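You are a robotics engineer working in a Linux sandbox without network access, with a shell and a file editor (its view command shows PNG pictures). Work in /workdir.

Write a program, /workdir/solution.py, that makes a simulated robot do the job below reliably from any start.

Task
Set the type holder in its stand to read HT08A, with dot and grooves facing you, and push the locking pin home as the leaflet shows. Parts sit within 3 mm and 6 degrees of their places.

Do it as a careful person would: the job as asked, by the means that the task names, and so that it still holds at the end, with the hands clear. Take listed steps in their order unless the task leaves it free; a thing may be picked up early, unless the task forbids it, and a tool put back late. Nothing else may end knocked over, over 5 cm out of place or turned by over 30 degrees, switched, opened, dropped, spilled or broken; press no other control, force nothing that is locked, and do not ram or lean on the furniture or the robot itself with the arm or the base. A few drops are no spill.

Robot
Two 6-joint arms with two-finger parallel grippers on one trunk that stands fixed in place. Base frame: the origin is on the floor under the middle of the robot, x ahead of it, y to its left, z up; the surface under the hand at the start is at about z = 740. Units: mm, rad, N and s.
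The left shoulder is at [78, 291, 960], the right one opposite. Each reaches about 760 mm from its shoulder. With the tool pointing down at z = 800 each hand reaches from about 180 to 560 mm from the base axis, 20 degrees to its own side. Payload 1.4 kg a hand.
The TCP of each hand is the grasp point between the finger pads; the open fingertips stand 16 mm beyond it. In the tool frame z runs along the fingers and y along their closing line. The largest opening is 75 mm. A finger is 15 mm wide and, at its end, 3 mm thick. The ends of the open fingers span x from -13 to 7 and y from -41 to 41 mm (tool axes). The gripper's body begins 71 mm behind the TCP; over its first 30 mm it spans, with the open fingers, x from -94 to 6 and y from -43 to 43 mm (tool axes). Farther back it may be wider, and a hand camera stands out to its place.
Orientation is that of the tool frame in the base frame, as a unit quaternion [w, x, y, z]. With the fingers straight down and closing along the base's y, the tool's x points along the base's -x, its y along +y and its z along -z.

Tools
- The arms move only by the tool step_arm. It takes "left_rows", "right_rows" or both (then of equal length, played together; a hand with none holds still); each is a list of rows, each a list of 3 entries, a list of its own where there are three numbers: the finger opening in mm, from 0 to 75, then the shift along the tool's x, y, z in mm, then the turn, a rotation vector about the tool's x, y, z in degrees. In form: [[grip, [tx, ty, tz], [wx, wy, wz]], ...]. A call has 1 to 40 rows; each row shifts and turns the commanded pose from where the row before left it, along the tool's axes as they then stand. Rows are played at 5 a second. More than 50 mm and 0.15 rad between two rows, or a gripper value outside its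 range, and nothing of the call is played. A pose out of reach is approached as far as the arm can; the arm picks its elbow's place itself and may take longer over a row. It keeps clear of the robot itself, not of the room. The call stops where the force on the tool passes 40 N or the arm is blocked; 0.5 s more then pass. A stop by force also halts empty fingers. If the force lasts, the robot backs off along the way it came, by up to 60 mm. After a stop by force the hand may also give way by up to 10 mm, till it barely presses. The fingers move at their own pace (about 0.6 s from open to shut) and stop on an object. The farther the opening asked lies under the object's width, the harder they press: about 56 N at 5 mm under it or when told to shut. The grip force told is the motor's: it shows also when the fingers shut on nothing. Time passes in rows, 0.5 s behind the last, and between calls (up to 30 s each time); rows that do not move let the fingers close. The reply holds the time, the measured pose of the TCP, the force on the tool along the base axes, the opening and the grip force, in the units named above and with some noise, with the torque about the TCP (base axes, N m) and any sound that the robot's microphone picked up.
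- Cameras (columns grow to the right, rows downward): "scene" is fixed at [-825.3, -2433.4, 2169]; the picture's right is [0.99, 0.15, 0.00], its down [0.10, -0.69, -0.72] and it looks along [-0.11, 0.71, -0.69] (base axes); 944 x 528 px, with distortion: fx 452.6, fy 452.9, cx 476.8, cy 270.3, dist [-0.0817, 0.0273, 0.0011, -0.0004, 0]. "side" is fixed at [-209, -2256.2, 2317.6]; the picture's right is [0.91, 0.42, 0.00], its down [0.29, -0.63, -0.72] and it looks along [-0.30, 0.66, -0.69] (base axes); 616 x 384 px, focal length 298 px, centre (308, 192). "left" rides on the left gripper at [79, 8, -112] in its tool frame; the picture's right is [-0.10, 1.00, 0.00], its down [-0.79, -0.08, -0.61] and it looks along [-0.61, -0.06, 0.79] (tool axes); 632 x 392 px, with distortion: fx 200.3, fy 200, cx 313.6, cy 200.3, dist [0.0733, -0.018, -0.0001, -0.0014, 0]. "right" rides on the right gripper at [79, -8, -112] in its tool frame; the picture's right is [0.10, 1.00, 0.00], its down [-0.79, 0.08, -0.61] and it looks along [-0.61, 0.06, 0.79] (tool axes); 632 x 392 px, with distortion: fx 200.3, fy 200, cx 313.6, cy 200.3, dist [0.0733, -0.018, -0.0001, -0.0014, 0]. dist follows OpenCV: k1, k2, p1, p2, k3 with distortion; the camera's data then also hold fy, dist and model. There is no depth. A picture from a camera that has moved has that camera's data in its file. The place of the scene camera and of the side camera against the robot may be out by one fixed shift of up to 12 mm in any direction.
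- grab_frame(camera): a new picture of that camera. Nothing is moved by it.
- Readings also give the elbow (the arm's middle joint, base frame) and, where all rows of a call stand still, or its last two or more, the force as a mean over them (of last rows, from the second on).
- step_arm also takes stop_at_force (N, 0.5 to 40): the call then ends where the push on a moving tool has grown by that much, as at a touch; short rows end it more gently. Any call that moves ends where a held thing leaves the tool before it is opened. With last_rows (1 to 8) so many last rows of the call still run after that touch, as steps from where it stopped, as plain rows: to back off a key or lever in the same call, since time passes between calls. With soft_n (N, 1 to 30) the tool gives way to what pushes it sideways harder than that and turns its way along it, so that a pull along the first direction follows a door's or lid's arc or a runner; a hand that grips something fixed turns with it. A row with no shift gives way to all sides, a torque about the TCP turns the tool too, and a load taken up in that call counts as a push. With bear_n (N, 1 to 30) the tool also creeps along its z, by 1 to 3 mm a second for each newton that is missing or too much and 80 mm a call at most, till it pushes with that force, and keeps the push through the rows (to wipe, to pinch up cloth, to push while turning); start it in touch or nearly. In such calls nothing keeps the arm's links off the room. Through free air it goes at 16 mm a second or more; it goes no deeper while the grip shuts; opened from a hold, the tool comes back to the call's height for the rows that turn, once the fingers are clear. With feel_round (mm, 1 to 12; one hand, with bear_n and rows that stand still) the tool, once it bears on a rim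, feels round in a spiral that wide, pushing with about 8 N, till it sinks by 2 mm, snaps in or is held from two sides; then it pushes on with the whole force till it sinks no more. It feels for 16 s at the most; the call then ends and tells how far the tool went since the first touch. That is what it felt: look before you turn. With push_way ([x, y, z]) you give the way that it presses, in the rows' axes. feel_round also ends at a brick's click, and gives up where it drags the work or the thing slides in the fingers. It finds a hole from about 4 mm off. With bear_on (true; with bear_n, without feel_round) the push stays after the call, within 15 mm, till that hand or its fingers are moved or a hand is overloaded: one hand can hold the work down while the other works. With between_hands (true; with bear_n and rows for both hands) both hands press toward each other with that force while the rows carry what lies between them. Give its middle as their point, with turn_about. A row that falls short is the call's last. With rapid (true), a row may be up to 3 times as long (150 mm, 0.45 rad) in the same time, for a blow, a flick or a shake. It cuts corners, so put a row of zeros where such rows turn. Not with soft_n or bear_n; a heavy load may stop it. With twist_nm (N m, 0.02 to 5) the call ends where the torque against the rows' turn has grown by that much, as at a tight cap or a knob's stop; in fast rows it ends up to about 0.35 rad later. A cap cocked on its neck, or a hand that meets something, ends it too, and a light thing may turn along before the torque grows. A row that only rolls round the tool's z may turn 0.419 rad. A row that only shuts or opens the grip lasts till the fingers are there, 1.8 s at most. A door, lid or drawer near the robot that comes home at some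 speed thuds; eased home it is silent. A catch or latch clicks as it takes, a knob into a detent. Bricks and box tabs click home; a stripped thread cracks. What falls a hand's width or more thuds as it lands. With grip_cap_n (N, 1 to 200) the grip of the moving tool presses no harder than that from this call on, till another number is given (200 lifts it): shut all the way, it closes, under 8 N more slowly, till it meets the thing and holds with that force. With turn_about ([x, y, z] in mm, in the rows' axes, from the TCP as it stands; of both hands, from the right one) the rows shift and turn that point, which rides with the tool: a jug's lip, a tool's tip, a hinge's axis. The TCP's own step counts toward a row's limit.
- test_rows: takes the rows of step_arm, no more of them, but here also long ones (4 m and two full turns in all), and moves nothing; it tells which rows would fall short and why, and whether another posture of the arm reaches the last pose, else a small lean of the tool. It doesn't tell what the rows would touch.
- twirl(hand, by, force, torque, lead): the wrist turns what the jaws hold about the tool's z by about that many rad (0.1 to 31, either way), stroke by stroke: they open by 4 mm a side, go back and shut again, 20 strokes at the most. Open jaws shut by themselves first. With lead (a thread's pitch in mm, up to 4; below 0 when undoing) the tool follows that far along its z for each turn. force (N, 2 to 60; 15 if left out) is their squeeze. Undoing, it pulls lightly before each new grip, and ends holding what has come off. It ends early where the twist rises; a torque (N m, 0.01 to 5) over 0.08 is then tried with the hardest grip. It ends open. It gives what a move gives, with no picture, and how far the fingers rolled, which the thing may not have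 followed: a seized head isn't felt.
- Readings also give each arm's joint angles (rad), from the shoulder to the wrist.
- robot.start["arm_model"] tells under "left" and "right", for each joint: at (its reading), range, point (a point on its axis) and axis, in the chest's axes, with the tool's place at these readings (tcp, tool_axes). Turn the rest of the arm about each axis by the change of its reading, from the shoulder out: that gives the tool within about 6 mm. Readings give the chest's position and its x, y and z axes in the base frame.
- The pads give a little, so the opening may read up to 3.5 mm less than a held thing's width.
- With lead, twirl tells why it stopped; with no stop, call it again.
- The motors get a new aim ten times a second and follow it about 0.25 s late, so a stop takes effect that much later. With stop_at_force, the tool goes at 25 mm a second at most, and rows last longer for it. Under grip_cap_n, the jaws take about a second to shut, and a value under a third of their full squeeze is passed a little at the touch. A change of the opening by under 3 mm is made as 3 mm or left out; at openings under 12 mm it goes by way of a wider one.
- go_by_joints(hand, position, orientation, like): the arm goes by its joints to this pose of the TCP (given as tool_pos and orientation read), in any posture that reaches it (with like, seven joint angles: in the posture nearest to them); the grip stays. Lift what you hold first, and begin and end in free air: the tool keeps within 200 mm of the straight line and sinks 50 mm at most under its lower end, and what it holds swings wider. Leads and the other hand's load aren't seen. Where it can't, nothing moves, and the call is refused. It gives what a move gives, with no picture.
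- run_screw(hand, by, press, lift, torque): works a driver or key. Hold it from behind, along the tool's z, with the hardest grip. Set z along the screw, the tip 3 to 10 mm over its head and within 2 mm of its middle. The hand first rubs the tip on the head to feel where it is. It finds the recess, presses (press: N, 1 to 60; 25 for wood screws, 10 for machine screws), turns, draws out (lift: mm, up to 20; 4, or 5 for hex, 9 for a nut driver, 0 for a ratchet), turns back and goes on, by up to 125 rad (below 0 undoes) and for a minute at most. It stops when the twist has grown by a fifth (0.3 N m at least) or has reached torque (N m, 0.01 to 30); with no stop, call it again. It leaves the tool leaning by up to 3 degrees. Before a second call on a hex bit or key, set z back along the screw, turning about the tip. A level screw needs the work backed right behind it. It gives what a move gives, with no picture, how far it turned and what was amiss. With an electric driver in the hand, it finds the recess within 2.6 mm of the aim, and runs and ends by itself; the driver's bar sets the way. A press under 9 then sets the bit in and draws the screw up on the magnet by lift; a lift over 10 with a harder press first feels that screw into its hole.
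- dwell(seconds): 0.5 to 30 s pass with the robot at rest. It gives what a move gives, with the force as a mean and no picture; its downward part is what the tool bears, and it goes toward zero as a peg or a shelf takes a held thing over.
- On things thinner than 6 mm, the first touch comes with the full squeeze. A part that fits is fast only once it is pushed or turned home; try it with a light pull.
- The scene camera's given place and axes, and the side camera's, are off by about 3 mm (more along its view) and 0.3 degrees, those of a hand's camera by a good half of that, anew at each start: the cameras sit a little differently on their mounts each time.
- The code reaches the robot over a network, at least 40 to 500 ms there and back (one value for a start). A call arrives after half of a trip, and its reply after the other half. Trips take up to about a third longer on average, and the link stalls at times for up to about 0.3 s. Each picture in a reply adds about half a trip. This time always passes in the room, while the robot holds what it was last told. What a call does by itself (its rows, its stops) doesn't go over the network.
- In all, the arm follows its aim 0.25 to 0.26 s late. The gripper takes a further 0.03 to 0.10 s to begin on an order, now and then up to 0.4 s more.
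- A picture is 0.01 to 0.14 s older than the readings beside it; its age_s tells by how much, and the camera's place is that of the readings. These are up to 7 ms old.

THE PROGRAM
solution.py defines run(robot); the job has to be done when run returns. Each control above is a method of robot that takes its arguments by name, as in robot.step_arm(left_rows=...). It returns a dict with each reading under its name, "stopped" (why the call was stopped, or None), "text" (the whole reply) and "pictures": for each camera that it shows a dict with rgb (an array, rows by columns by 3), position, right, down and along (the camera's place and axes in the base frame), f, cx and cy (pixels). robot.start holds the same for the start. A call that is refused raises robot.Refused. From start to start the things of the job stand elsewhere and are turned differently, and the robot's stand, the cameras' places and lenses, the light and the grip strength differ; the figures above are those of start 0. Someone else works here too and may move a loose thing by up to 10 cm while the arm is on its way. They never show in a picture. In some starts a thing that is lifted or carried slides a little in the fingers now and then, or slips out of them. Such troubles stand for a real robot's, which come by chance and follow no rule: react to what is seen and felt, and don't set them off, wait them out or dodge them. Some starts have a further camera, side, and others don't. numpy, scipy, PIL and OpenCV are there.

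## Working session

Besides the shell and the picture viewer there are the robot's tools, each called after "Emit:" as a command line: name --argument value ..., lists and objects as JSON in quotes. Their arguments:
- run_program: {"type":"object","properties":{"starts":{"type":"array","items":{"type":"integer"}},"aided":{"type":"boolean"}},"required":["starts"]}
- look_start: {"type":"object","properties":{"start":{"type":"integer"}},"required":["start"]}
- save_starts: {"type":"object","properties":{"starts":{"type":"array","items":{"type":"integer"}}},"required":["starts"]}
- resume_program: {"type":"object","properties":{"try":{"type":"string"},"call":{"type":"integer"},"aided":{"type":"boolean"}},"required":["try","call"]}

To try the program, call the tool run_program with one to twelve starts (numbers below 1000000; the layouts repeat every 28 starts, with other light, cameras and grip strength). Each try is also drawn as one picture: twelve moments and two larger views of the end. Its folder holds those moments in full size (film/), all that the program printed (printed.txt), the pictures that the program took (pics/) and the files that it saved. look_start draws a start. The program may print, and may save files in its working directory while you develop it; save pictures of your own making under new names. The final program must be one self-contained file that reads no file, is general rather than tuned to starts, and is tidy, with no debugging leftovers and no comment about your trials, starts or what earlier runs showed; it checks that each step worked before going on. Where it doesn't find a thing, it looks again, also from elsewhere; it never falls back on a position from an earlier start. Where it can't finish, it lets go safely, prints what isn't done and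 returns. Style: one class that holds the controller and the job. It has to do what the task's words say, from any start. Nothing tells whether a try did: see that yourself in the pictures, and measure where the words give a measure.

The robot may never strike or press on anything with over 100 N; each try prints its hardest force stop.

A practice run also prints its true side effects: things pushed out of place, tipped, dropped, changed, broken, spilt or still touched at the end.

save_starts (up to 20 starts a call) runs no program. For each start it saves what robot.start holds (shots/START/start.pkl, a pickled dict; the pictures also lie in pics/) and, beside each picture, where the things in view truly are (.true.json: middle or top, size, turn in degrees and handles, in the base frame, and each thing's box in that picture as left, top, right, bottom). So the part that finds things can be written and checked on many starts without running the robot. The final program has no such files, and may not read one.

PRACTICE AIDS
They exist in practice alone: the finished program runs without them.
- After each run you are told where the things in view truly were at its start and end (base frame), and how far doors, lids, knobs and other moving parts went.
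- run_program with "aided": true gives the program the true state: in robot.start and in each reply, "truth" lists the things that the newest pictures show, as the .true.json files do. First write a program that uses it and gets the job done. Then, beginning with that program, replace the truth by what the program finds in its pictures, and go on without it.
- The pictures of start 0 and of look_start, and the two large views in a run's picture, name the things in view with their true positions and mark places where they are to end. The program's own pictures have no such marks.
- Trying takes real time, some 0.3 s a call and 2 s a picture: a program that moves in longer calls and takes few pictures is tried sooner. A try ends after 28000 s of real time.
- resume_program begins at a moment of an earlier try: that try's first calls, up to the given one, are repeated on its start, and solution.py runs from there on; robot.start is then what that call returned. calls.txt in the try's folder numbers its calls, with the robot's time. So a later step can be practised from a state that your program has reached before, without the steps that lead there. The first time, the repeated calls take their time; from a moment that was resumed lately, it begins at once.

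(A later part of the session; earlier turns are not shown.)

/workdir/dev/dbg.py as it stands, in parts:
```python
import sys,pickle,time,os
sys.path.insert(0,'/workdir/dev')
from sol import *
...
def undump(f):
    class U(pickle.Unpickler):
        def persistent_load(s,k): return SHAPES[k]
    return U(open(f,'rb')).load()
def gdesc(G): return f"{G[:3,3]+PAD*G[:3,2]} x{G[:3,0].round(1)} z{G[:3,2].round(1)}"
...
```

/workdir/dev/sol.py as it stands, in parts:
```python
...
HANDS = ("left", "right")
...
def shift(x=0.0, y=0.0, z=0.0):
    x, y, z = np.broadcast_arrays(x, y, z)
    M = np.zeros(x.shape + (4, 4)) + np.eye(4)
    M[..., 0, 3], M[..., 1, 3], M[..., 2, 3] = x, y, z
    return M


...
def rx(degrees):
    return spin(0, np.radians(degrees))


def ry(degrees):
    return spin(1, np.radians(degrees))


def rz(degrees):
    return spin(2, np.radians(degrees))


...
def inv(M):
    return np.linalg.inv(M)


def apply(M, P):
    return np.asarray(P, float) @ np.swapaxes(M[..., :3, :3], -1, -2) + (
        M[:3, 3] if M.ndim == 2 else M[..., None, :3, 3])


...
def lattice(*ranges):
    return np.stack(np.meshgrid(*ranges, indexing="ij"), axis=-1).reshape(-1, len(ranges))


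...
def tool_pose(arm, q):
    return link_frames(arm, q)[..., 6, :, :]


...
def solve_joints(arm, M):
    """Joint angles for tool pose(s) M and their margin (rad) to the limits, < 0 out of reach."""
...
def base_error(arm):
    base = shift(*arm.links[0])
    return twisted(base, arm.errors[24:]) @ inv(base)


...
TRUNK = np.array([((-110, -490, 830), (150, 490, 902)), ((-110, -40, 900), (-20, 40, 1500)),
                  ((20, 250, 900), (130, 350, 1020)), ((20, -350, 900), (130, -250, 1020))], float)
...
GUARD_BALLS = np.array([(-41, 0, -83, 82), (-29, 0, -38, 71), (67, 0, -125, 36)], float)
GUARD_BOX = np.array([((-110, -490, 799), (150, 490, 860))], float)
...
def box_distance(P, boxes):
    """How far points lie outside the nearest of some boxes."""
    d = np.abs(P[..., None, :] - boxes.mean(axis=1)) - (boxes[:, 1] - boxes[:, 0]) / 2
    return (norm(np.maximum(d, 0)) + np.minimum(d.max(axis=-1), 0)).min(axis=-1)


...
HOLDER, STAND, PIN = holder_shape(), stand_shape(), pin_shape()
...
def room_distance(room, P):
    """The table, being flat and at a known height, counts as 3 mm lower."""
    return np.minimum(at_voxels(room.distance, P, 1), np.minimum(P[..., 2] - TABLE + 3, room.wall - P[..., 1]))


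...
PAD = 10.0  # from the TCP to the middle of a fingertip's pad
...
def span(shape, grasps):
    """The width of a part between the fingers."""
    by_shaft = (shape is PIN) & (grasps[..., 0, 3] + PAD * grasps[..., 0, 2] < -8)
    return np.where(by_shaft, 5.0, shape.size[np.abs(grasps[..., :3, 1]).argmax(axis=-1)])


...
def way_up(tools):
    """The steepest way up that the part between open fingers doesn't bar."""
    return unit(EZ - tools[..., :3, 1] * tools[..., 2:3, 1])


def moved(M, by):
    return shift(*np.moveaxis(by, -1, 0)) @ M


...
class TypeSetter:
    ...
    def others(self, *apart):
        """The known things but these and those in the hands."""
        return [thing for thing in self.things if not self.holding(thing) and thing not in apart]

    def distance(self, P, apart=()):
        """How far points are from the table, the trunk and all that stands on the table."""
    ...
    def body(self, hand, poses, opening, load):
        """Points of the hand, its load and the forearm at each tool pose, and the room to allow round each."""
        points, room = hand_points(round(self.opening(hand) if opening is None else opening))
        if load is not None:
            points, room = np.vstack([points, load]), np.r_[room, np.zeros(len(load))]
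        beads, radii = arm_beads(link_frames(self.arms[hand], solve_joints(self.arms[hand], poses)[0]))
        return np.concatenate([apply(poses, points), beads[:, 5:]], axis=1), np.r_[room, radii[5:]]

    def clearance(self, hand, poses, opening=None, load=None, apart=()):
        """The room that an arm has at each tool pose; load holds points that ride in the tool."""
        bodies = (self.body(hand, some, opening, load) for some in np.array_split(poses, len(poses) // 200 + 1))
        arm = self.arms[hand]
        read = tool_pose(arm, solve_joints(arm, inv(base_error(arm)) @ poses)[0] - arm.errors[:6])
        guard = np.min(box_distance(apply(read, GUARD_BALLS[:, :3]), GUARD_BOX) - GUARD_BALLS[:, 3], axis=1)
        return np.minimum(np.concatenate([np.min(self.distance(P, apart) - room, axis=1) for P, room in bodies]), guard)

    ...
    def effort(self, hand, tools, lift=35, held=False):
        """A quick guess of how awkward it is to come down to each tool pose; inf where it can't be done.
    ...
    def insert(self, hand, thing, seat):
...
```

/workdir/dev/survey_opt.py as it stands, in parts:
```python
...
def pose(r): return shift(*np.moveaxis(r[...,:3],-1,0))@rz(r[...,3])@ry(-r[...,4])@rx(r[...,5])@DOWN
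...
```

```bash
cd /workdir && cat > /tmp/t3.py <<'E'
import sys; sys.path.insert(0,'/workdir/dev')
from dbg import *
j=undump('/workdir/dev/ck/stock21.pkl')
T=j.parts['pin']; G=PIN.grasps; k=np.flatnonzero(span(PIN,G)==18); print(len(k))
for h in HANDS:
    t=T.pose@G[k]; e=j.effort(h,t); ok=np.isfinite(e)
    arm=j.arms[h]
    for i in np.flatnonzero(ok):
        P,r=j.body(h,t[i:i+1],26,None); d=j.distance(P,[T])-r
        print(h,gdesc(G[k[i]]),e[i].round(1),'room',d.min().round(1),P[0,d.argmin()],'clear',j.clearance(h,t[i:i+1],26,apart=[T]))
E
python3 /tmp/t3.py
```

```text
178
left [9.  3.  6.5] x[-0.   0.6 -0.8] z[ 0.  -0.8 -0.6] 2.6 room -44.5 [ 70.68 156.12 902.46] clear [-91.18]
left [9.  3.  6.5] x[-0.   0.8 -0.6] z[ 0.  -0.6 -0.8] 2.4 room -40.8 [ 85.96 199.92 863.76] clear [-83.96]
left [9.  3.  6.5] x[-0.   0.9 -0.5] z[ 0.  -0.5 -0.9] 2.0 room -43.0 [ 91.92 189.03 866.02] clear [-67.54]
left [9.  3.  6.5] x[-0.   0.9 -0.3] z[ 0.  -0.3 -0.9] 1.2 room -42.7 [ 70.99 147.56 865.67] clear [-48.78]
left [9.  3.  6.5] x[-0.   1.  -0.2] z[ 0.  -0.2 -1. ] 0.6 room -43.0 [106.41 159.88 866.01] clear [-42.99]
left [9.  3.  6.5] x[-0.  1. -0.] z[ 0. -0. -1.] 0.3 room -43.0 [ 78.07 149.59 865.96] clear [-42.96]
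left [9.  3.  6.5] x[-0.   1.   0.2] z[-0.   0.2 -1. ] 0.3 room -32.6 [122.17 203.56 876.38] clear [-32.62]
left [9.  3.  6.5] x[-0.   0.9  0.3] z[-0.   0.3 -0.9] 0.5 room -21.5 [132.07 185.06 887.51] clear [-21.49]
left [9.  3.  6.5] x[-0.   0.9  0.5] z[-0.   0.5 -0.9] 0.9 room -8.4 [145.28 167.43 900.6 ] clear [-8.4]
left [9. 3. 8.] x[-0.   0.6 -0.8] z[ 0.  -0.8 -0.6] 2.6 room -43.0 [ 70.72 156.06 903.96] clear [-89.67]
left [9. 3. 8.] x[-0.   0.8 -0.6] z[ 0.  -0.6 -0.8] 2.4 room -42.3 [ 86.   199.86 865.25] clear [-82.45]
left [9. 3. 8.] x[-0.   0.9 -0.5] z[ 0.  -0.5 -0.9] 2.0 room -42.9 [ 83.56 136.6  865.89] clear [-67.26]
left [9. 3. 8.] x[-0.   0.9 -0.3] z[ 0.  -0.3 -0.9] 1.2 room -42.9 [ 76.16 184.47 866.06] clear [-48.65]
left [9. 3. 8.] x[-0.   1.  -0.2] z[ 0.  -0.2 -1. ] 0.6 room -42.8 [ 79.03 185.31 865.83] clear [-42.83]
left [9. 3. 8.] x[-0.  1. -0.] z[ 0. -0. -1.] 0.3 room -42.7 [101.43 135.5  866.31] clear [-42.69]
left [9. 3. 8.] x[-0.   1.   0.2] z[-0.   0.2 -1. ] 0.3 room -31.1 [122.21 203.5  877.88] clear [-31.12]
left [9. 3. 8.] x[-0.   0.9  0.3] z[-0.   0.3 -0.9] 0.5 room -20.0 [132.11 185.   889.01] clear [-19.99]
left [9. 3. 8.] x[-0.   0.9  0.5] z[-0.   0.5 -0.9] 0.9 room -7.7 [149.35 210.59 894.43] clear [-7.65]
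left [9.  0.  6.5] x[-0.   0.6 -0.8] z[ 0.  -0.8 -0.6] 2.7 room -44.6 [ 73.56 156.95 902.42] clear [-91.1]
left [9.  0.  6.5] x[-0.   0.8 -0.6] z[ 0.  -0.6 -0.8] 2.5 room -40.7 [ 88.85 200.76 863.71] clear [-83.51]
left [9.  0.  6.5] x[-0.   0.9 -0.5] z[ 0.  -0.5 -0.9] 2.0 room -43.0 [ 94.8  189.87 865.97] clear [-64.52]
left [9.  0.  6.5] x[-0.   0.9 -0.3] z[ 0.  -0.3 -0.9] 1.2 room -42.6 [ 73.87 148.39 865.63] clear [-45.79]
left [9.  0.  6.5] x[-0.   1.  -0.2] z[ 0.  -0.2 -1. ] 0.6 room -43.0 [109.29 160.72 865.97] clear [-42.97]
left [9.  0.  6.5] x[-0.  1. -0.] z[ 0. -0. -1.] 0.3 room -42.9 [ 80.95 150.43 865.92] clear [-42.92]
left [9.  0.  6.5] x[-0.   1.   0.2] z[-0.   0.2 -1. ] 0.3 room -31.9 [125.05 204.4  876.34] clear [-31.95]
left [9.  0.  6.5] x[-0.   0.9  0.3] z[-0.   0.3 -0.9] 0.5 room -21.5 [134.95 185.9  887.47] clear [-21.53]
left [9.  0.  6.5] x[-0.   0.9  0.5] z[-0.   0.5 -0.9] 0.9 room -8.4 [148.16 168.27 900.55] clear [-8.45]
left [9. 0. 8.] x[-0.   0.6 -0.8] z[ 0.  -0.8 -0.6] 2.7 room -43.1 [ 73.6  156.9  903.91] clear [-89.59]
left [9. 0. 8.] x[-0.   0.8 -0.6] z[ 0.  -0.6 -0.8] 2.5 room -42.2 [ 88.88 200.7  865.21] clear [-82.41]
left [9. 0. 8.] x[-0.   0.9 -0.5] z[ 0.  -0.5 -0.9] 2.0 room -42.8 [ 86.44 137.43 865.84] clear [-64.28]
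left [9. 0. 8.] x[-0.   0.9 -0.3] z[ 0.  -0.3 -0.9] 1.2 room -43.0 [ 79.04 185.31 866.01] clear [-45.67]
left [9. 0. 8.] x[-0.   1.  -0.2] z[ 0.  -0.2 -1. ] 0.6 room -42.8 [ 81.91 186.15 865.79] clear [-42.79]
left [9. 0. 8.] x[-0.  1. -0.] z[ 0. -0. -1.] 0.3 room -42.7 [104.31 136.33 866.27] clear [-42.73]
left [9. 0. 8.] x[-0.   1.   0.2] z[-0.   0.2 -1. ] 0.3 room -31.2 [125.09 204.34 877.84] clear [-31.16]
left [9. 0. 8.] x[-0.   0.9  0.3] z[-0.   0.3 -0.9] 0.5 room -20.0 [134.99 185.84 888.96] clear [-20.04]
left [9. 0. 8.] x[-0.   0.9  0.5] z[-0.   0.5 -0.9] 0.9 room -6.9 [148.2  168.21 902.05] clear [-6.95]
left [ 9.  -3.   6.5] x[-0.   0.6 -0.8] z[ 0.  -0.8 -0.6] 2.7 room -44.6 [ 76.44 157.79 902.37] clear [-91.02]
left [ 9.  -3.   6.5] x[-0.   0.8 -0.6] z[ 0.  -0.6 -0.8] 2.6 room -40.7 [ 91.73 201.59 863.67] clear [-80.45]
left [ 9.  -3.   6.5] x[-0.   0.9 -0.5] z[ 0.  -0.5 -0.9] 2.0 room -42.9 [ 97.68 190.71 865.93] clear [-61.51]
left [ 9.  -3.   6.5] x[-0.   0.9 -0.3] z[ 0.  -0.3 -0.9] 1.2 room -42.6 [ 76.75 149.23 865.59] clear [-42.8]
left [ 9.  -3.   6.5] x[-0.   1.  -0.2] z[ 0.  -0.2 -1. ] 0.6 room -42.9 [112.17 161.55 865.93] clear [-42.93]
left [ 9.  -3.   6.5] x[-0.  1. -0.] z[ 0. -0. -1.] 0.3 room -42.9 [ 83.83 151.27 865.88] clear [-42.88]
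left [ 9.  -3.   6.5] x[-0.   1.   0.2] z[-0.   0.2 -1. ] 0.3 room -31.0 [121.63 161.65 877.96] clear [-31.04]
left [ 9.  -3.   6.5] x[-0.   0.9  0.3] z[-0.   0.3 -0.9] 0.5 room -20.7 [132.27 205.93 888.32] clear [-20.68]
left [ 9.  -3.   6.5] x[-0.   0.9  0.5] z[-0.   0.5 -0.9] 0.8 room -7.6 [145.48 188.3  901.41] clear [-7.59]
left [ 9. -3.  8.] x[-0.   0.6 -0.8] z[ 0.  -0.8 -0.6] 2.7 room -43.1 [ 76.48 157.73 903.87] clear [-89.51]
left [ 9. -3.  8.] x[-0.   0.8 -0.6] z[ 0.  -0.6 -0.8] 2.5 room -42.2 [ 91.77 201.53 865.17] clear [-80.39]
left [ 9. -3.  8.] x[-0.   0.9 -0.5] z[ 0.  -0.5 -0.9] 2.0 room -42.8 [ 89.32 138.27 865.8 ] clear [-61.29]
left [ 9. -3.  8.] x[-0.   0.9 -0.3] z[ 0.  -0.3 -0.9] 1.1 room -43.0 [ 81.92 186.14 865.97] clear [-42.97]
left [ 9. -3.  8.] x[-0.   1.  -0.2] z[ 0.  -0.2 -1. ] 0.5 room -42.7 [ 84.79 186.98 865.75] clear [-42.75]
left [ 9. -3.  8.] x[-0.   1.   0.2] z[-0.   0.2 -1. ] 0.3 room -29.8 [127.23 142.4  878.57] clear [-29.77]
left [ 9. -3.  8.] x[-0.   0.9  0.3] z[-0.   0.3 -0.9] 0.5 room -19.2 [132.31 205.87 889.82] clear [-19.18]
left [ 9. -3.  8.] x[-0.   0.9  0.5] z[-0.   0.5 -0.9] 0.8 room -6.1 [145.52 188.24 902.91] clear [-6.09]
left [ 9.  -3.   6.5] x[-0. -1. -0.] z[ 0.  0. -1.] 1.8 room -43.0 [101.22 166.71 866.04] clear [-89.72]
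left [ 9.  -3.   6.5] x[-0.  -1.   0.2] z[-0.  -0.2 -1. ] 1.3 room -38.2 [ 90.37 125.83 870.81] clear [-97.63]
left [ 9.  -3.   6.5] x[-0.  -0.9  0.3] z[-0.  -0.3 -0.9] 1.5 room -42.3 [ 84.63 199.4  866.68] clear [-108.29]
left [ 9.  -3.   6.5] x[-0.  -0.9  0.5] z[-0.  -0.5 -0.9] 1.4 room -60.7 [ 57.31 153.11 886.34] clear [-103.14]
left [ 9. -3.  8.] x[-0. -1. -0.] z[ 0.  0. -1.] 1.8 room -42.9 [111.26 132.11 865.92] clear [-88.76]
left [ 9. -3.  8.] x[-0.  -1.   0.2] z[-0.  -0.2 -1. ] 1.3 room -38.6 [115.19 216.82 861.58] clear [-96.12]
left [ 9. -3.  8.] x[-0.  -0.9  0.3] z[-0.  -0.3 -0.9] 1.4 room -41.9 [104.67 130.25 864.95] clear [-106.78]
left [ 9. -3.  8.] x[-0.  -0.9  0.5] z[-0.  -0.5 -0.9] 1.4 room -59.2 [ 57.35 153.05 887.84] clear [-104.65]
left [9.  0.  6.5] x[-0. -1. -0.] z[ 0.  0. -1.] 1.4 room -43.0 [103.52 167.38 866.  ] clear [-90.17]
left [9.  0.  6.5] x[-0.  -1.   0.2] z[-0.  -0.2 -1. ] 1.3 room -38.2 [ 87.48 125.   870.85] clear [-97.56]
left [9.  0.  6.5] x[-0.  -0.9  0.3] z[-0.  -0.3 -0.9] 1.4 room -42.3 [ 81.74 198.56 866.72] clear [-108.26]
left [9.  0.  6.5] x[-0.  -0.9  0.5] z[-0.  -0.5 -0.9] 1.4 room -60.6 [ 54.43 152.27 886.38] clear [-103.14]
left [9. 0. 8.] x[-0. -1. -0.] z[ 0.  0. -1.] 1.4 room -43.0 [108.38 131.27 865.96] clear [-88.66]
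left [9. 0. 8.] x[-0.  -1.   0.2] z[-0.  -0.2 -1. ] 1.2 room -38.6 [112.31 215.98 861.62] clear [-96.05]
left [9. 0. 8.] x[-0.  -0.9  0.3] z[-0.  -0.3 -0.9] 1.4 room -42.0 [101.79 129.41 864.99] clear [-106.75]
left [9. 0. 8.] x[-0.  -0.9  0.5] z[-0.  -0.5 -0.9] 1.4 room -59.1 [ 54.47 152.22 887.88] clear [-104.65]
left [9.  3.  6.5] x[-0. -1. -0.] z[ 0.  0. -1.] 1.1 room -43.0 [100.64 166.55 866.05] clear [-90.08]
left [9.  3.  6.5] x[-0.  -1.   0.2] z[-0.  -0.2 -1. ] 1.3 room -38.1 [ 84.6  124.16 870.89] clear [-97.5]
left [9.  3.  6.5] x[-0.  -0.9  0.3] z[-0.  -0.3 -0.9] 1.4 room -42.2 [ 78.86 197.72 866.76] clear [-108.23]
left [9.  3.  6.5] x[-0.  -0.9  0.5] z[-0.  -0.5 -0.9] 1.4 room -60.6 [ 51.55 151.44 886.43] clear [-103.15]
left [9. 3. 8.] x[-0.  -1.   0.2] z[-0.  -0.2 -1. ] 1.2 room -38.7 [109.43 215.15 861.66] clear [-95.99]
left [9. 3. 8.] x[-0.  -0.9  0.3] z[-0.  -0.3 -0.9] 1.4 room -42.0 [ 98.9  128.58 865.03] clear [-106.72]
left [9. 3. 8.] x[-0.  -0.9  0.5] z[-0.  -0.5 -0.9] 1.4 room -59.1 [ 51.59 151.38 887.92] clear [-104.66]
right [9.  3.  6.5] x[-0.   0.6 -0.8] z[ 0.  -0.8 -0.6] 3.0 room -44.5 [ 70.75 156.2  902.53] clear [-90.83]
right [9.  3.  6.5] x[-0.   0.8 -0.6] z[ 0.  -0.6 -0.8] 2.3 room -40.8 [ 85.96 199.92 863.76] clear [-83.63]
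right [9.  3.  6.5] x[-0.   0.9 -0.5] z[ 0.  -0.5 -0.9] 1.8 room -43.0 [ 91.92 189.03 866.02] clear [-66.38]
right [9.  3.  6.5] x[-0.   0.9 -0.3] z[ 0.  -0.3 -0.9] 1.4 room -42.7 [ 70.99 147.56 865.67] clear [-48.92]
right [9.  3.  6.5] x[-0.   1.  -0.2] z[ 0.  -0.2 -1. ] 1.3 room -43.0 [106.41 159.88 866.01] clear [-42.99]
right [9.  3.  6.5] x[-0.  1. -0.] z[ 0. -0. -1.] 2.5 room -43.0 [ 78.07 149.59 865.96] clear [-42.96]
right [9. 3. 8.] x[-0.   0.6 -0.8] z[ 0.  -0.8 -0.6] 3.0 room -43.0 [ 70.78 156.14 904.03] clear [-89.33]
right [9. 3. 8.] x[-0.   0.8 -0.6] z[ 0.  -0.6 -0.8] 2.3 room -42.3 [ 86.   199.86 865.25] clear [-83.46]
right [9. 3. 8.] x[-0.   0.9 -0.5] z[ 0.  -0.5 -0.9] 1.8 room -42.9 [ 83.56 136.6  865.89] clear [-66.25]
right [9. 3. 8.] x[-0.   0.9 -0.3] z[ 0.  -0.3 -0.9] 1.4 room -42.9 [ 76.16 184.47 866.06] clear [-48.84]
right [9. 3. 8.] x[-0.   1.  -0.2] z[ 0.  -0.2 -1. ] 1.3 room -42.8 [ 79.03 185.31 865.83] clear [-42.83]
right [9. 3. 8.] x[-0.  1. -0.] z[ 0. -0. -1.] 2.6 room -42.7 [101.43 135.5  866.31] clear [-42.69]
right [9.  0.  6.5] x[-0.   0.6 -0.8] z[ 0.  -0.8 -0.6] 3.1 room -44.5 [ 73.63 157.04 902.49] clear [-90.89]
right [9.  0.  6.5] x[-0.   0.8 -0.6] z[ 0.  -0.6 -0.8] 2.3 room -40.7 [ 88.85 200.76 863.71] clear [-80.7]
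right [9.  0.  6.5] x[-0.   0.9 -0.5] z[ 0.  -0.5 -0.9] 1.8 room -43.0 [ 94.8  189.87 865.97] clear [-63.45]
right [9.  0.  6.5] x[-0.   0.9 -0.3] z[ 0.  -0.3 -0.9] 1.4 room -42.6 [ 73.87 148.39 865.63] clear [-46.]
right [9.  0.  6.5] x[-0.   1.  -0.2] z[ 0.  -0.2 -1. ] 1.3 room -43.0 [109.29 160.72 865.97] clear [-42.97]
right [9.  0.  6.5] x[-0.  1. -0.] z[ 0. -0. -1.] 3.4 room -42.9 [ 80.95 150.43 865.92] clear [-42.92]
right [9. 0. 8.] x[-0.   0.6 -0.8] z[ 0.  -0.8 -0.6] 3.1 room -43.0 [ 73.66 156.98 903.99] clear [-89.39]
right [9. 0. 8.] x[-0.   0.8 -0.6] z[ 0.  -0.6 -0.8] 2.3 room -42.2 [ 88.88 200.7  865.21] clear [-80.63]
right [9. 0. 8.] x[-0.   0.9 -0.5] z[ 0.  -0.5 -0.9] 1.8 room -42.8 [ 86.44 137.43 865.84] clear [-63.34]
right [9. 0. 8.] x[-0.   0.9 -0.3] z[ 0.  -0.3 -0.9] 1.4 room -43.0 [ 79.04 185.31 866.01] clear [-45.92]
right [9. 0. 8.] x[-0.   1.  -0.2] z[ 0.  -0.2 -1. ] 1.3 room -42.8 [ 81.91 186.15 865.79] clear [-42.79]
right [9. 0. 8.] x[-0.  1. -0.] z[ 0. -0. -1.] 3.5 room -42.7 [104.31 136.33 866.27] clear [-42.73]
right [ 9.  -3.   6.5] x[-0.   0.6 -0.8] z[ 0.  -0.8 -0.6] 3.1 room -44.5 [ 76.51 157.87 902.45] clear [-90.95]
right [ 9.  -3.   6.5] x[-0.   0.8 -0.6] z[ 0.  -0.6 -0.8] 2.3 room -40.7 [ 91.73 201.59 863.67] clear [-77.78]
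right [ 9.  -3.   6.5] x[-0.   0.9 -0.5] z[ 0.  -0.5 -0.9] 1.8 room -42.9 [ 97.68 190.71 865.93] clear [-60.53]
right [ 9.  -3.   6.5] x[-0.   0.9 -0.3] z[ 0.  -0.3 -0.9] 1.5 room -42.6 [ 76.75 149.23 865.59] clear [-43.07]
right [ 9.  -3.   6.5] x[-0.   1.  -0.2] z[ 0.  -0.2 -1. ] 1.3 room -42.9 [112.17 161.55 865.93] clear [-42.93]
right [ 9.  -3.   6.5] x[-0.  1. -0.] z[ 0. -0. -1.] 5.4 room -42.9 [ 83.83 151.27 865.88] clear [-42.88]
right [ 9. -3.  8.] x[-0.   0.6 -0.8] z[ 0.  -0.8 -0.6] 3.1 room -43.1 [ 76.55 157.81 903.95] clear [-89.45]
right [ 9. -3.  8.] x[-0.   0.8 -0.6] z[ 0.  -0.6 -0.8] 2.3 room -42.2 [ 91.77 201.53 865.17] clear [-77.71]
right [ 9. -3.  8.] x[-0.   0.9 -0.5] z[ 0.  -0.5 -0.9] 1.8 room -42.8 [ 89.32 138.27 865.8 ] clear [-60.43]
right [ 9. -3.  8.] x[-0.   0.9 -0.3] z[ 0.  -0.3 -0.9] 1.5 room -43.0 [ 81.92 186.14 865.97] clear [-43.]
right [ 9. -3.  8.] x[-0.   1.  -0.2] z[ 0.  -0.2 -1. ] 1.3 room -42.7 [ 84.79 186.98 865.75] clear [-42.75]
right [ 9.  -3.   6.5] x[-0.  -1.   0.2] z[-0.  -0.2 -1. ] 3.6 room -38.2 [ 90.37 125.83 870.81] clear [-98.17]
right [ 9.  -3.   6.5] x[-0.  -0.9  0.3] z[-0.  -0.3 -0.9] 2.7 room -42.3 [ 84.63 199.4  866.68] clear [-108.67]
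right [ 9.  -3.   6.5] x[-0.  -0.9  0.5] z[-0.  -0.5 -0.9] 2.7 room -60.7 [ 57.25 153.03 886.27] clear [-103.43]
right [ 9. -3.  8.] x[-0.  -1.   0.2] z[-0.  -0.2 -1. ] 3.6 room -38.6 [115.19 216.82 861.58] clear [-96.67]
right [ 9. -3.  8.] x[-0.  -0.9  0.3] z[-0.  -0.3 -0.9] 2.7 room -41.9 [104.67 130.25 864.95] clear [-107.17]
right [ 9. -3.  8.] x[-0.  -0.9  0.5] z[-0.  -0.5 -0.9] 2.7 room -59.2 [ 57.28 152.97 887.77] clear [-104.93]
right [9.  0.  6.5] x[-0.  -1.   0.2] z[-0.  -0.2 -1. ] 3.4 room -38.2 [ 87.48 125.   870.85] clear [-98.09]
right [9.  0.  6.5] x[-0.  -0.9  0.3] z[-0.  -0.3 -0.9] 2.6 room -42.3 [ 81.74 198.56 866.72] clear [-108.59]
right [9.  0.  6.5] x[-0.  -0.9  0.5] z[-0.  -0.5 -0.9] 2.6 room -60.7 [ 54.37 152.19 886.32] clear [-103.51]
right [9. 0. 8.] x[-0.  -1.   0.2] z[-0.  -0.2 -1. ] 3.4 room -38.6 [112.31 215.98 861.62] clear [-96.59]
right [9. 0. 8.] x[-0.  -0.9  0.3] z[-0.  -0.3 -0.9] 2.6 room -42.0 [101.79 129.41 864.99] clear [-107.09]
right [9. 0. 8.] x[-0.  -0.9  0.5] z[-0.  -0.5 -0.9] 2.6 room -59.2 [ 54.4  152.13 887.81] clear [-105.01]
right [9.  3.  6.5] x[-0. -1. -0.] z[ 0.  0. -1.] 6.9 room -43.0 [100.64 166.55 866.05] clear [-90.23]
right [9.  3.  6.5] x[-0.  -1.   0.2] z[-0.  -0.2 -1. ] 3.2 room -38.1 [ 84.6  124.16 870.89] clear [-98.]
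right [9.  3.  6.5] x[-0.  -0.9  0.3] z[-0.  -0.3 -0.9] 2.5 room -42.2 [ 78.86 197.72 866.76] clear [-108.51]
right [9.  3.  6.5] x[-0.  -0.9  0.5] z[-0.  -0.5 -0.9] 2.5 room -60.6 [ 51.48 151.35 886.36] clear [-103.58]
right [9. 3. 8.] x[-0.  -1.   0.2] z[-0.  -0.2 -1. ] 3.2 room -38.7 [109.43 215.15 861.66] clear [-96.5]
right [9. 3. 8.] x[-0.  -0.9  0.3] z[-0.  -0.3 -0.9] 2.5 room -42.0 [ 98.9  128.58 865.03] clear [-107.01]
right [9. 3. 8.] x[-0.  -0.9  0.5] z[-0.  -0.5 -0.9] 2.5 room -59.1 [ 51.52 151.29 887.86] clear [-105.08]
```

```bash
cd /workdir && cat > /tmp/t3.py <<'E'
import sys; sys.path.insert(0,'/workdir/dev')
from dbg import *
j=undump('/workdir/dev/ck/stock21.pkl')
T=j.parts['pin']
L=lattice((9,-14,-30,-45,-60,-75,-84),(-30,-24,-18,-12,-6,0,6,12,18,24,30),(0,180),range(130,231,10),(0,-20,20))
G=shift(L[:,0],0,0)@rz(L[:,4])@rx(L[:,1])@rz(L[:,2])@shift(z=3.5)@ry(L[:,3])@shift(z=-PAD)
for h in HANDS:
    t=T.pose@G; e=j.effort(h,t); ok=np.flatnonzero(np.isfinite(e))
    way=moved(t[ok], np.array([0, 12, 30])[:, None, None] * way_up(t[ok])).reshape(-1, 4, 4)
    c=j.clearance(h,way,16,apart=[T]).reshape(3,-1).min(0)
    for i in np.argsort(-c)[:8]: print(h,L[ok[i]],e[ok[i]].round(1),c[i].round(1))
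E
python3 /tmp/t3.py
```

```text
left [-60  12 180 180   0] 0.2 -4.2
left [  9  18 180 200  20] 0.8 -7.6
left [-60   6 180 200  20] 0.5 -7.6
left [-75   6 180 190   0] 0.2 -7.8
left [-84   6 180 180   0] 0.1 -8.0
left [-45  12 180 180   0] 0.2 -8.0
left [-14  12 180 200  20] 0.6 -8.1
left [-14  18 180 180   0] 0.4 -9.4
right [-60  12   0 180 -20] 0.4 -11.5
right [-84   6   0 180 -20] 0.2 -13.9
right [-45  12   0 180 -20] 0.5 -15.7
right [-75   6   0 180 -20] 0.2 -16.4
right [-75   6   0 190 -20] 1.1 -16.6
right [-60   0   0 140  20] 1.5 -18.5
right [-30  12   0 170 -20] 0.4 -19.3
right [-30  12   0 180 -20] 1.7 -19.9
```

```bash
cd /workdir && cat > /tmp/t3.py <<'E'
import sys; sys.path.insert(0,'/workdir/dev')
from dbg import *
j=undump('/workdir/dev/ck/stock21.pkl')
T=j.parts['pin']
L=lattice((9,-14,-30,-45,-60,-75,-84),(-30,-24,-18,-12,-6,0,6,12,18,24,30),(0,180),range(130,231,10),(0,-20,20,-40,40))
G=shift(L[:,0],0,0)@rz(L[:,4])@rx(L[:,1])@rz(L[:,2])@shift(z=3.5)@ry(L[:,3])@shift(z=-PAD)
for h in HANDS:
    arm=j.arms[h]
    t=T.pose@G; e=j.effort(h,t); ok=np.flatnonzero(np.isfinite(e)); t=t[ok]
    read = tool_pose(arm, solve_joints(arm, inv(base_error(arm)) @ t)[0] - arm.errors[:6])
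    guard = np.min(box_distance(apply(read, GUARD_BALLS[:, :3]), GUARD_BOX) - GUARD_BALLS[:, 3], axis=1)
    P,r=j.body(h,t,16,None)
    trunk=(box_distance(P,TRUNK)-r).min(1)
    th=np.array([ (box_distance(apply(inv(o.pose),P),o.shape.boxes)-r).min(1) for o in j.others(T)])
    room=(room_distance(j.room,P)-r).min(1)
    c=np.min([guard,th.min(0),room],0)
    for i in np.argsort(-c)[:8]: print(h,L[ok[i]],e[ok[i]].round(1),'guard',guard[i].round(1),'trunk',trunk[i].round(1),P[i,(box_distance(P[i],TRUNK)-r).argmin()],'things',th[:,i].min().round(1),j.others(T)[th[:,i].argmin()].name,'room',room[i].round(1))
E
python3 /tmp/t3.py
```

```text
left [-30  18 180 180  20] 0.4 guard 1.6 trunk -25.0 [132.   236.21 868.64] things 5.1 V room 3.7
left [-45  12 180 180  20] 0.2 guard 1.0 trunk -30.8 [126.17 214.5  868.  ] things 1.4 X room 4.1
left [-84   6   0 180 -40] 1.0 guard -1.4 trunk -13.2 [143.8   13.82 858.45] things 1.8 V room 3.2
left [-60   6 180 180  20] 0.1 guard -2.3 trunk -36.6 [120.35 192.88 866.08] things -0.7 X room 4.6
left [-14  18 180 180  20] 0.4 guard -2.5 trunk -29.4 [127.56 251.56 869.35] things 0.4 V room 4.4
left [-30  12 180 180  20] 0.2 guard -2.8 trunk -35.0 [122.   228.9  868.68] things 9.1 X room 4.8
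left [-45   6   0 200 -40] 0.5 guard -2.8 trunk -2.8 [154.16  89.26 888.87] things -1.8 V room 3.2
left [-60  12 180 180  20] 0.2 guard 4.8 trunk -26.7 [130.34 200.11 867.33] things -3.0 X room 3.5
right [-84   6   0 180 -40] 0.2 guard -0.8 trunk -13.2 [143.8   13.82 858.45] things 1.8 V room 3.2
right [-30  12 180 190  40] 0.8 guard 4.7 trunk -27.6 [129.39 209.24 879.07] things -3.2 M room 3.9
right [-75   6   0 180 -40] 0.2 guard -3.3 trunk -15.7 [141.3   22.46 858.85] things -0.5 V room 3.6
right [-30  -6 180 190  40] 0.7 guard -3.7 trunk -38.1 [110.68 149.17 870.92] things -2.0 X room 4.6
right [-45   0 180 200  40] 0.7 guard 10.0 trunk -19.7 [126.82 142.13 889.29] things -3.7 M room 4.2
right [-45   0 180 190  40] 0.5 guard 3.4 trunk -34.7 [122.26 145.52 874.31] things -3.7 X room 5.1
right [-45   0 180 180  40] 0.6 guard -4.1 trunk -41.1 [111.82 200.93 864.1 ] things 4.4 X room 6.2
right [-45   6 180 190  40] 0.5 guard 6.2 trunk -29.7 [125.99 183.48 879.25] things -4.1 X room 4.3
```

```bash
cd /workdir && cat > /tmp/t3.py <<'E'
import sys; sys.path.insert(0,'/workdir/dev')
from dbg import *
j=undump('/workdir/dev/ck/stock21.pkl')
T=j.parts['pin']
L=lattice((9,-14,-30,-45,-60,-75,-84),range(-30,31,10),range(0,360,15),range(130,231,10))
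G=shift(L[:,0],0,0)@rz(L[:,2])@rx(L[:,1])@shift(z=3.5)@ry(L[:,3])@shift(z=-PAD)
for h in HANDS:
    arm=j.arms[h]
    t=T.pose@G; e=j.effort(h,t); ok=np.flatnonzero(np.isfinite(e)); t=t[ok]
    for op in (0,30):
      c=j.clearance(h,t,op,apart=[T])
      for i in np.argsort(-c)[:7]: print(h,op,L[ok[i]],e[ok[i]].round(1),c[i].round(1))
E
python3 /tmp/t3.py
```

```text
left 0 [-30  10 315 200] 0.6 -2.0
left 0 [-75 -10 180 180] 0.2 -3.7
left 0 [-60   0 315 210] 0.9 -4.0
left 0 [-30 -10 195 200] 0.6 -4.6
left 0 [  9  10 300 210] 0.9 -5.6
left 0 [-14  10 315 200] 0.6 -6.4
left 0 [-60  10 330 180] 3.1 -7.1
left 30 [-30  10 315 200] 0.6 -2.0
left 30 [  9  10 300 210] 0.9 -5.6
left 30 [-14  10 315 200] 0.6 -6.4
left 30 [-75 -10 180 180] 0.2 -7.0
left 30 [-60  10 330 180] 3.1 -7.1
left 30 [-30 -10 195 200] 0.6 -7.1
left 30 [-60 -10 180 180] 0.2 -7.5
right 0 [-60  10 330 180] 0.3 -8.5
right 0 [-60   0 210 210] 1.5 -11.2
right 0 [  9   0 240 210] 3.3 -11.3
right 0 [  9   0 225 210] 2.1 -11.4
right 0 [-75   0 210 210] 1.3 -11.5
right 0 [-75   0 225 210] 1.0 -11.6
right 0 [-45   0 210 210] 1.6 -11.8
right 30 [-60  10 330 180] 0.3 -8.5
right 30 [  9   0 240 210] 3.3 -11.3
right 30 [-60   0 210 210] 1.5 -11.4
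right 30 [-75   0 210 210] 1.3 -11.7
right 30 [  9   0 225 210] 2.1 -11.7
right 30 [-75   0 225 210] 1.0 -11.9
right 30 [-45   0 210 210] 1.6 -12.0
```

Emit:
run_program --starts '[23,13,7,1]'

```text
start 23: the program ran to its end; ended at 912 s after 432 calls; force stops 0; side effects: none; picture: runs/078_start23/film.png
truly, at the start (base frame, mm): type holder middle [598.0, 356.0, 773.0], turned 170.0 degrees; figure eight type middle [463.0, 122.0, 761.0], turned 172.0 degrees; letter a type middle [312.0, 71.0, 761.0], turned 23.0 degrees; letter h type middle [615.0, 90.0, 761.0], turned -10.0 degrees; figure zero type middle [298.0, 179.0, 761.0], turned 77.0 degrees; letter t type middle [414.0, 263.0, 761.0], turned -168.0 degrees; locking pin middle [543.0, -118.0, 745.0], turned 38.0 degrees; letter v type middle [367.0, 219.0, 767.0], turned -90.0 degrees; letter m type middle [413.0, 173.0, 767.0], turned -90.0 degrees; letter x type middle [367.0, 127.0, 767.0], turned -90.0 degrees; type block middle [390.0, 150.0, 748.0], turned -90.0 degrees; medium collet middle [365.0, -215.0, 760.0], turned -90.0 degrees; holder block middle [550.0, 250.0, 759.0], turned -90.0 degrees; chuck body middle [455.0, -218.0, 779.0], turned -90.0 degrees; pin rest middle [488.0, -51.0, 752.0], turned -92.0 degrees; small collet middle [365.0, -280.0, 760.0], turned -90.0 degrees
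truly, at the end (base frame, mm): type holder middle [520.0, 101.0, 784.0], turned -91.0 degrees; figure eight type middle [520.0, 84.0, 818.0], turned -91.0 degrees; letter a type middle [520.0, 67.0, 818.0], turned -89.0 degrees; letter h type middle [520.0, 134.0, 818.0], turned -90.0 degrees; figure zero type middle [520.0, 100.0, 818.0], turned -90.0 degrees; letter t type middle [520.0, 118.0, 818.0], turned -91.0 degrees; locking pin middle [513.0, 89.0, 805.0], turned -91.0 degrees; large collet middle [365.0, -345.0, 760.0], turned -90.0 degrees; knurled nut middle [370.0, -425.0, 752.0], turned -90.0 degrees; small collet middle [365.0, -280.0, 760.0], turned -90.0 degrees; letter v type middle [367.0, 219.0, 767.0], turned -90.0 degrees; medium collet middle [365.0, -215.0, 760.0], turned -90.0 degrees; letter m type middle [413.0, 173.0, 767.0], turned -90.0 degrees; chuck body middle [455.0, -218.0, 779.0], turned -90.0 degrees; letter x type middle [367.0, 127.0, 767.0], turned -90.0 degrees; type block middle [390.0, 150.0, 748.0], turned -90.0 degrees

start 13: the program ran to its end; ended at 915 s after 488 calls; force stops 0; side effects: none; picture: runs/078_start13/film.png
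truly, at the start (base frame, mm): type holder middle [481.0, 222.0, 773.0], turned 60.0 degrees; figure eight type middle [446.0, 295.0, 761.0], turned 14.0 degrees; letter a type middle [374.0, 245.0, 761.0], turned -81.0 degrees; letter h type middle [472.0, -67.0, 761.0], turned -46.0 degrees; figure zero type middle [298.0, 29.0, 761.0], turned 75.0 degrees; letter t type middle [457.0, 33.0, 761.0], turned 129.0 degrees; locking pin middle [430.0, -185.0, 745.0], turned 4.0 degrees; letter x type middle [367.0, 77.0, 767.0], turned -90.0 degrees; letter v type middle [367.0, 169.0, 767.0], turned -90.0 degrees; pin rest middle [400.0, -95.0, 752.0], turned -90.0 degrees; letter m type middle [413.0, 123.0, 767.0], turned -90.0 degrees; type block middle [390.0, 100.0, 748.0], turned -90.0 degrees; medium collet middle [365.0, -265.0, 760.0], turned -90.0 degrees; chuck body middle [455.0, -268.0, 779.0], turned -90.0 degrees; holder block middle [550.0, 200.0, 759.0], turned -90.0 degrees; small collet middle [365.0, -330.0, 760.0], turned -90.0 degrees
truly, at the end (base frame, mm): type holder middle [520.0, 51.0, 784.0], turned -90.0 degrees; figure eight type middle [519.0, 34.0, 818.0], turned -90.0 degrees; letter a type middle [519.0, 17.0, 818.0], turned -90.0 degrees; letter h type middle [520.0, 85.0, 818.0], turned -90.0 degrees; figure zero type middle [520.0, 50.0, 818.0], turned -90.0 degrees; letter t type middle [520.0, 68.0, 818.0], turned -90.0 degrees; locking pin middle [512.0, 39.0, 805.0], turned -91.0 degrees; large collet middle [365.0, -395.0, 760.0], turned -90.0 degrees; small collet middle [365.0, -330.0, 760.0], turned -90.0 degrees; medium collet middle [365.0, -265.0, 760.0], turned -90.0 degrees; knurled nut middle [370.0, -475.0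, 752.0], turned -90.0 degrees; chuck body middle [455.0, -268.0, 779.0], turned -90.0 degrees; letter v type middle [367.0, 169.0, 767.0], turned -90.0 degrees; chuck body middle [525.0, -268.0, 779.0], turned -90.0 degrees; letter m type middle [413.0, 123.0, 767.0], turned -90.0 degrees; chuck block middle [525.0, -268.0, 755.0], turned -90.0 degrees

start 7: the program ran to its end; ended at 1085 s after 520 calls; force stops 0; side effects: none; picture: runs/078_start7/film.png
truly, at the start (base frame, mm): type holder middle [494.0, 80.0, 758.0], turned 48.0 degrees; figure eight type middle [521.0, 254.0, 761.0], turned 82.0 degrees; letter a type middle [508.0, 294.0, 761.0], turned -108.0 degrees; letter h type middle [510.0, 181.0, 747.0], turned 88.0 degrees; figure zero type middle [346.0, 123.0, 761.0], turned 161.0 degrees; letter t type middle [366.0, 315.0, 761.0], turned 8.0 degrees; locking pin middle [372.0, 11.0, 745.0], turned -72.0 degrees; letter v type middle [416.0, 270.0, 767.0], turned -91.0 degrees; letter x type middle [415.0, 178.0, 767.0], turned -94.0 degrees; letter m type middle [462.0, 223.0, 767.0], turned -91.0 degrees; type block middle [438.0, 201.0, 748.0], turned -91.0 degrees; medium collet middle [415.0, -165.0, 760.0], turned -90.0 degrees; pin rest middle [450.0, 5.0, 752.0], turned -90.0 degrees; small collet middle [415.0, -230.0, 760.0], turned -90.0 degrees; chuck body middle [505.0, -168.0, 779.0], turned -90.0 degrees; large collet middle [415.0, -295.0, 760.0], turned -90.0 degrees
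truly, at the end (base frame, mm): type holder middle [570.0, 151.0, 784.0], turned -89.0 degrees; figure eight type middle [570.0, 134.0, 818.0], turned -89.0 degrees; letter a type middle [570.0, 117.0, 818.0], turned -89.0 degrees; letter h type middle [569.0, 185.0, 818.0], turned -90.0 degrees; figure zero type middle [570.0, 150.0, 818.0], turned -89.0 degrees; letter t type middle [570.0, 168.0, 818.0], turned -89.0 degrees; locking pin middle [563.0, 139.0, 805.0], turned -90.0 degrees; knurled nut middle [420.0, -375.0, 752.0], turned -90.0 degrees; large collet middle [415.0, -295.0, 760.0], turned -90.0 degrees; letter v type middle [416.0, 271.0, 767.0], turned -91.0 degrees; small collet middle [415.0, -230.0, 760.0], turned -90.0 degrees; letter x type middle [414.0, 178.0, 767.0], turned -94.0 degrees; letter m type middle [462.0, 224.0, 767.0], turned -91.0 degrees; type block middle [438.0, 201.0, 748.0], turned -91.0 degrees; medium collet middle [415.0, -165.0, 760.0], turned -90.0 degrees; chuck body middle [505.0, -168.0, 779.0], turned -90.0 degrees

start 1: the program ran to its end; ended at 699 s after 334 calls; force stops 0; side effects: none; picture: runs/078_start1/film.png
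truly, at the start (base frame, mm): type holder middle [499.0, -6.0, 781.0], turned -123.0 degrees; figure eight type middle [428.0, -54.0, 761.0], turned -32.0 degrees; letter a type middle [475.0, 285.0, 761.0], turned -26.0 degrees; letter h type middle [523.0, 308.0, 761.0], turned 107.0 degrees; figure zero type middle [302.0, -23.0, 761.0], turned 29.0 degrees; letter t type middle [363.0, -197.0, 761.0], turned -42.0 degrees; locking pin middle [446.0, -173.0, 745.0], turned 122.0 degrees; letter v type middle [317.0, 169.0, 767.0], turned -90.0 degrees; letter m type middle [363.0, 123.0, 767.0], turned -90.0 degrees; letter x type middle [317.0, 77.0, 767.0], turned -90.0 degrees; type block middle [340.0, 100.0, 748.0], turned -90.0 degrees; pin rest middle [350.0, -95.0, 752.0], turned -90.0 degrees; medium collet middle [315.0, -265.0, 760.0], turned -90.0 degrees; chuck body middle [405.0, -268.0, 779.0], turned -90.0 degrees; chuck body middle [475.0, -268.0, 779.0], turned -90.0 degrees; small collet middle [315.0, -330.0, 760.0], turned -90.0 degrees
truly, at the end (base frame, mm): type holder middle [470.0, 51.0, 784.0], turned -90.0 degrees; figure eight type middle [470.0, 34.0, 818.0], turned -90.0 degrees; letter a type middle [470.0, 17.0, 818.0], turned -90.0 degrees; letter h type middle [470.0, 85.0, 818.0], turned -90.0 degrees; figure zero type middle [470.0, 51.0, 818.0], turned -90.0 degrees; letter t type middle [470.0, 68.0, 818.0], turned -90.0 degrees; locking pin middle [463.0, 39.0, 805.0], turned -91.0 degrees; large collet middle [315.0, -395.0, 760.0], turned -90.0 degrees; small collet middle [315.0, -330.0, 760.0], turned -90.0 degrees; medium collet middle [315.0, -265.0, 760.0], turned -90.0 degrees; chuck body middle [405.0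, -268.0, 779.0], turned -90.0 degrees; knurled nut middle [320.0, -475.0, 752.0], turned -90.0 degrees; letter v type middle [317.0, 169.0, 767.0], turned -90.0 degrees; chuck body middle [475.0, -268.0, 779.0], turned -90.0 degrees; chuck block middle [475.0, -268.0, 755.0], turned -90.0 degrees; letter m type middle [363.0, 123.0, 767.0], turned -90.0 degrees
```

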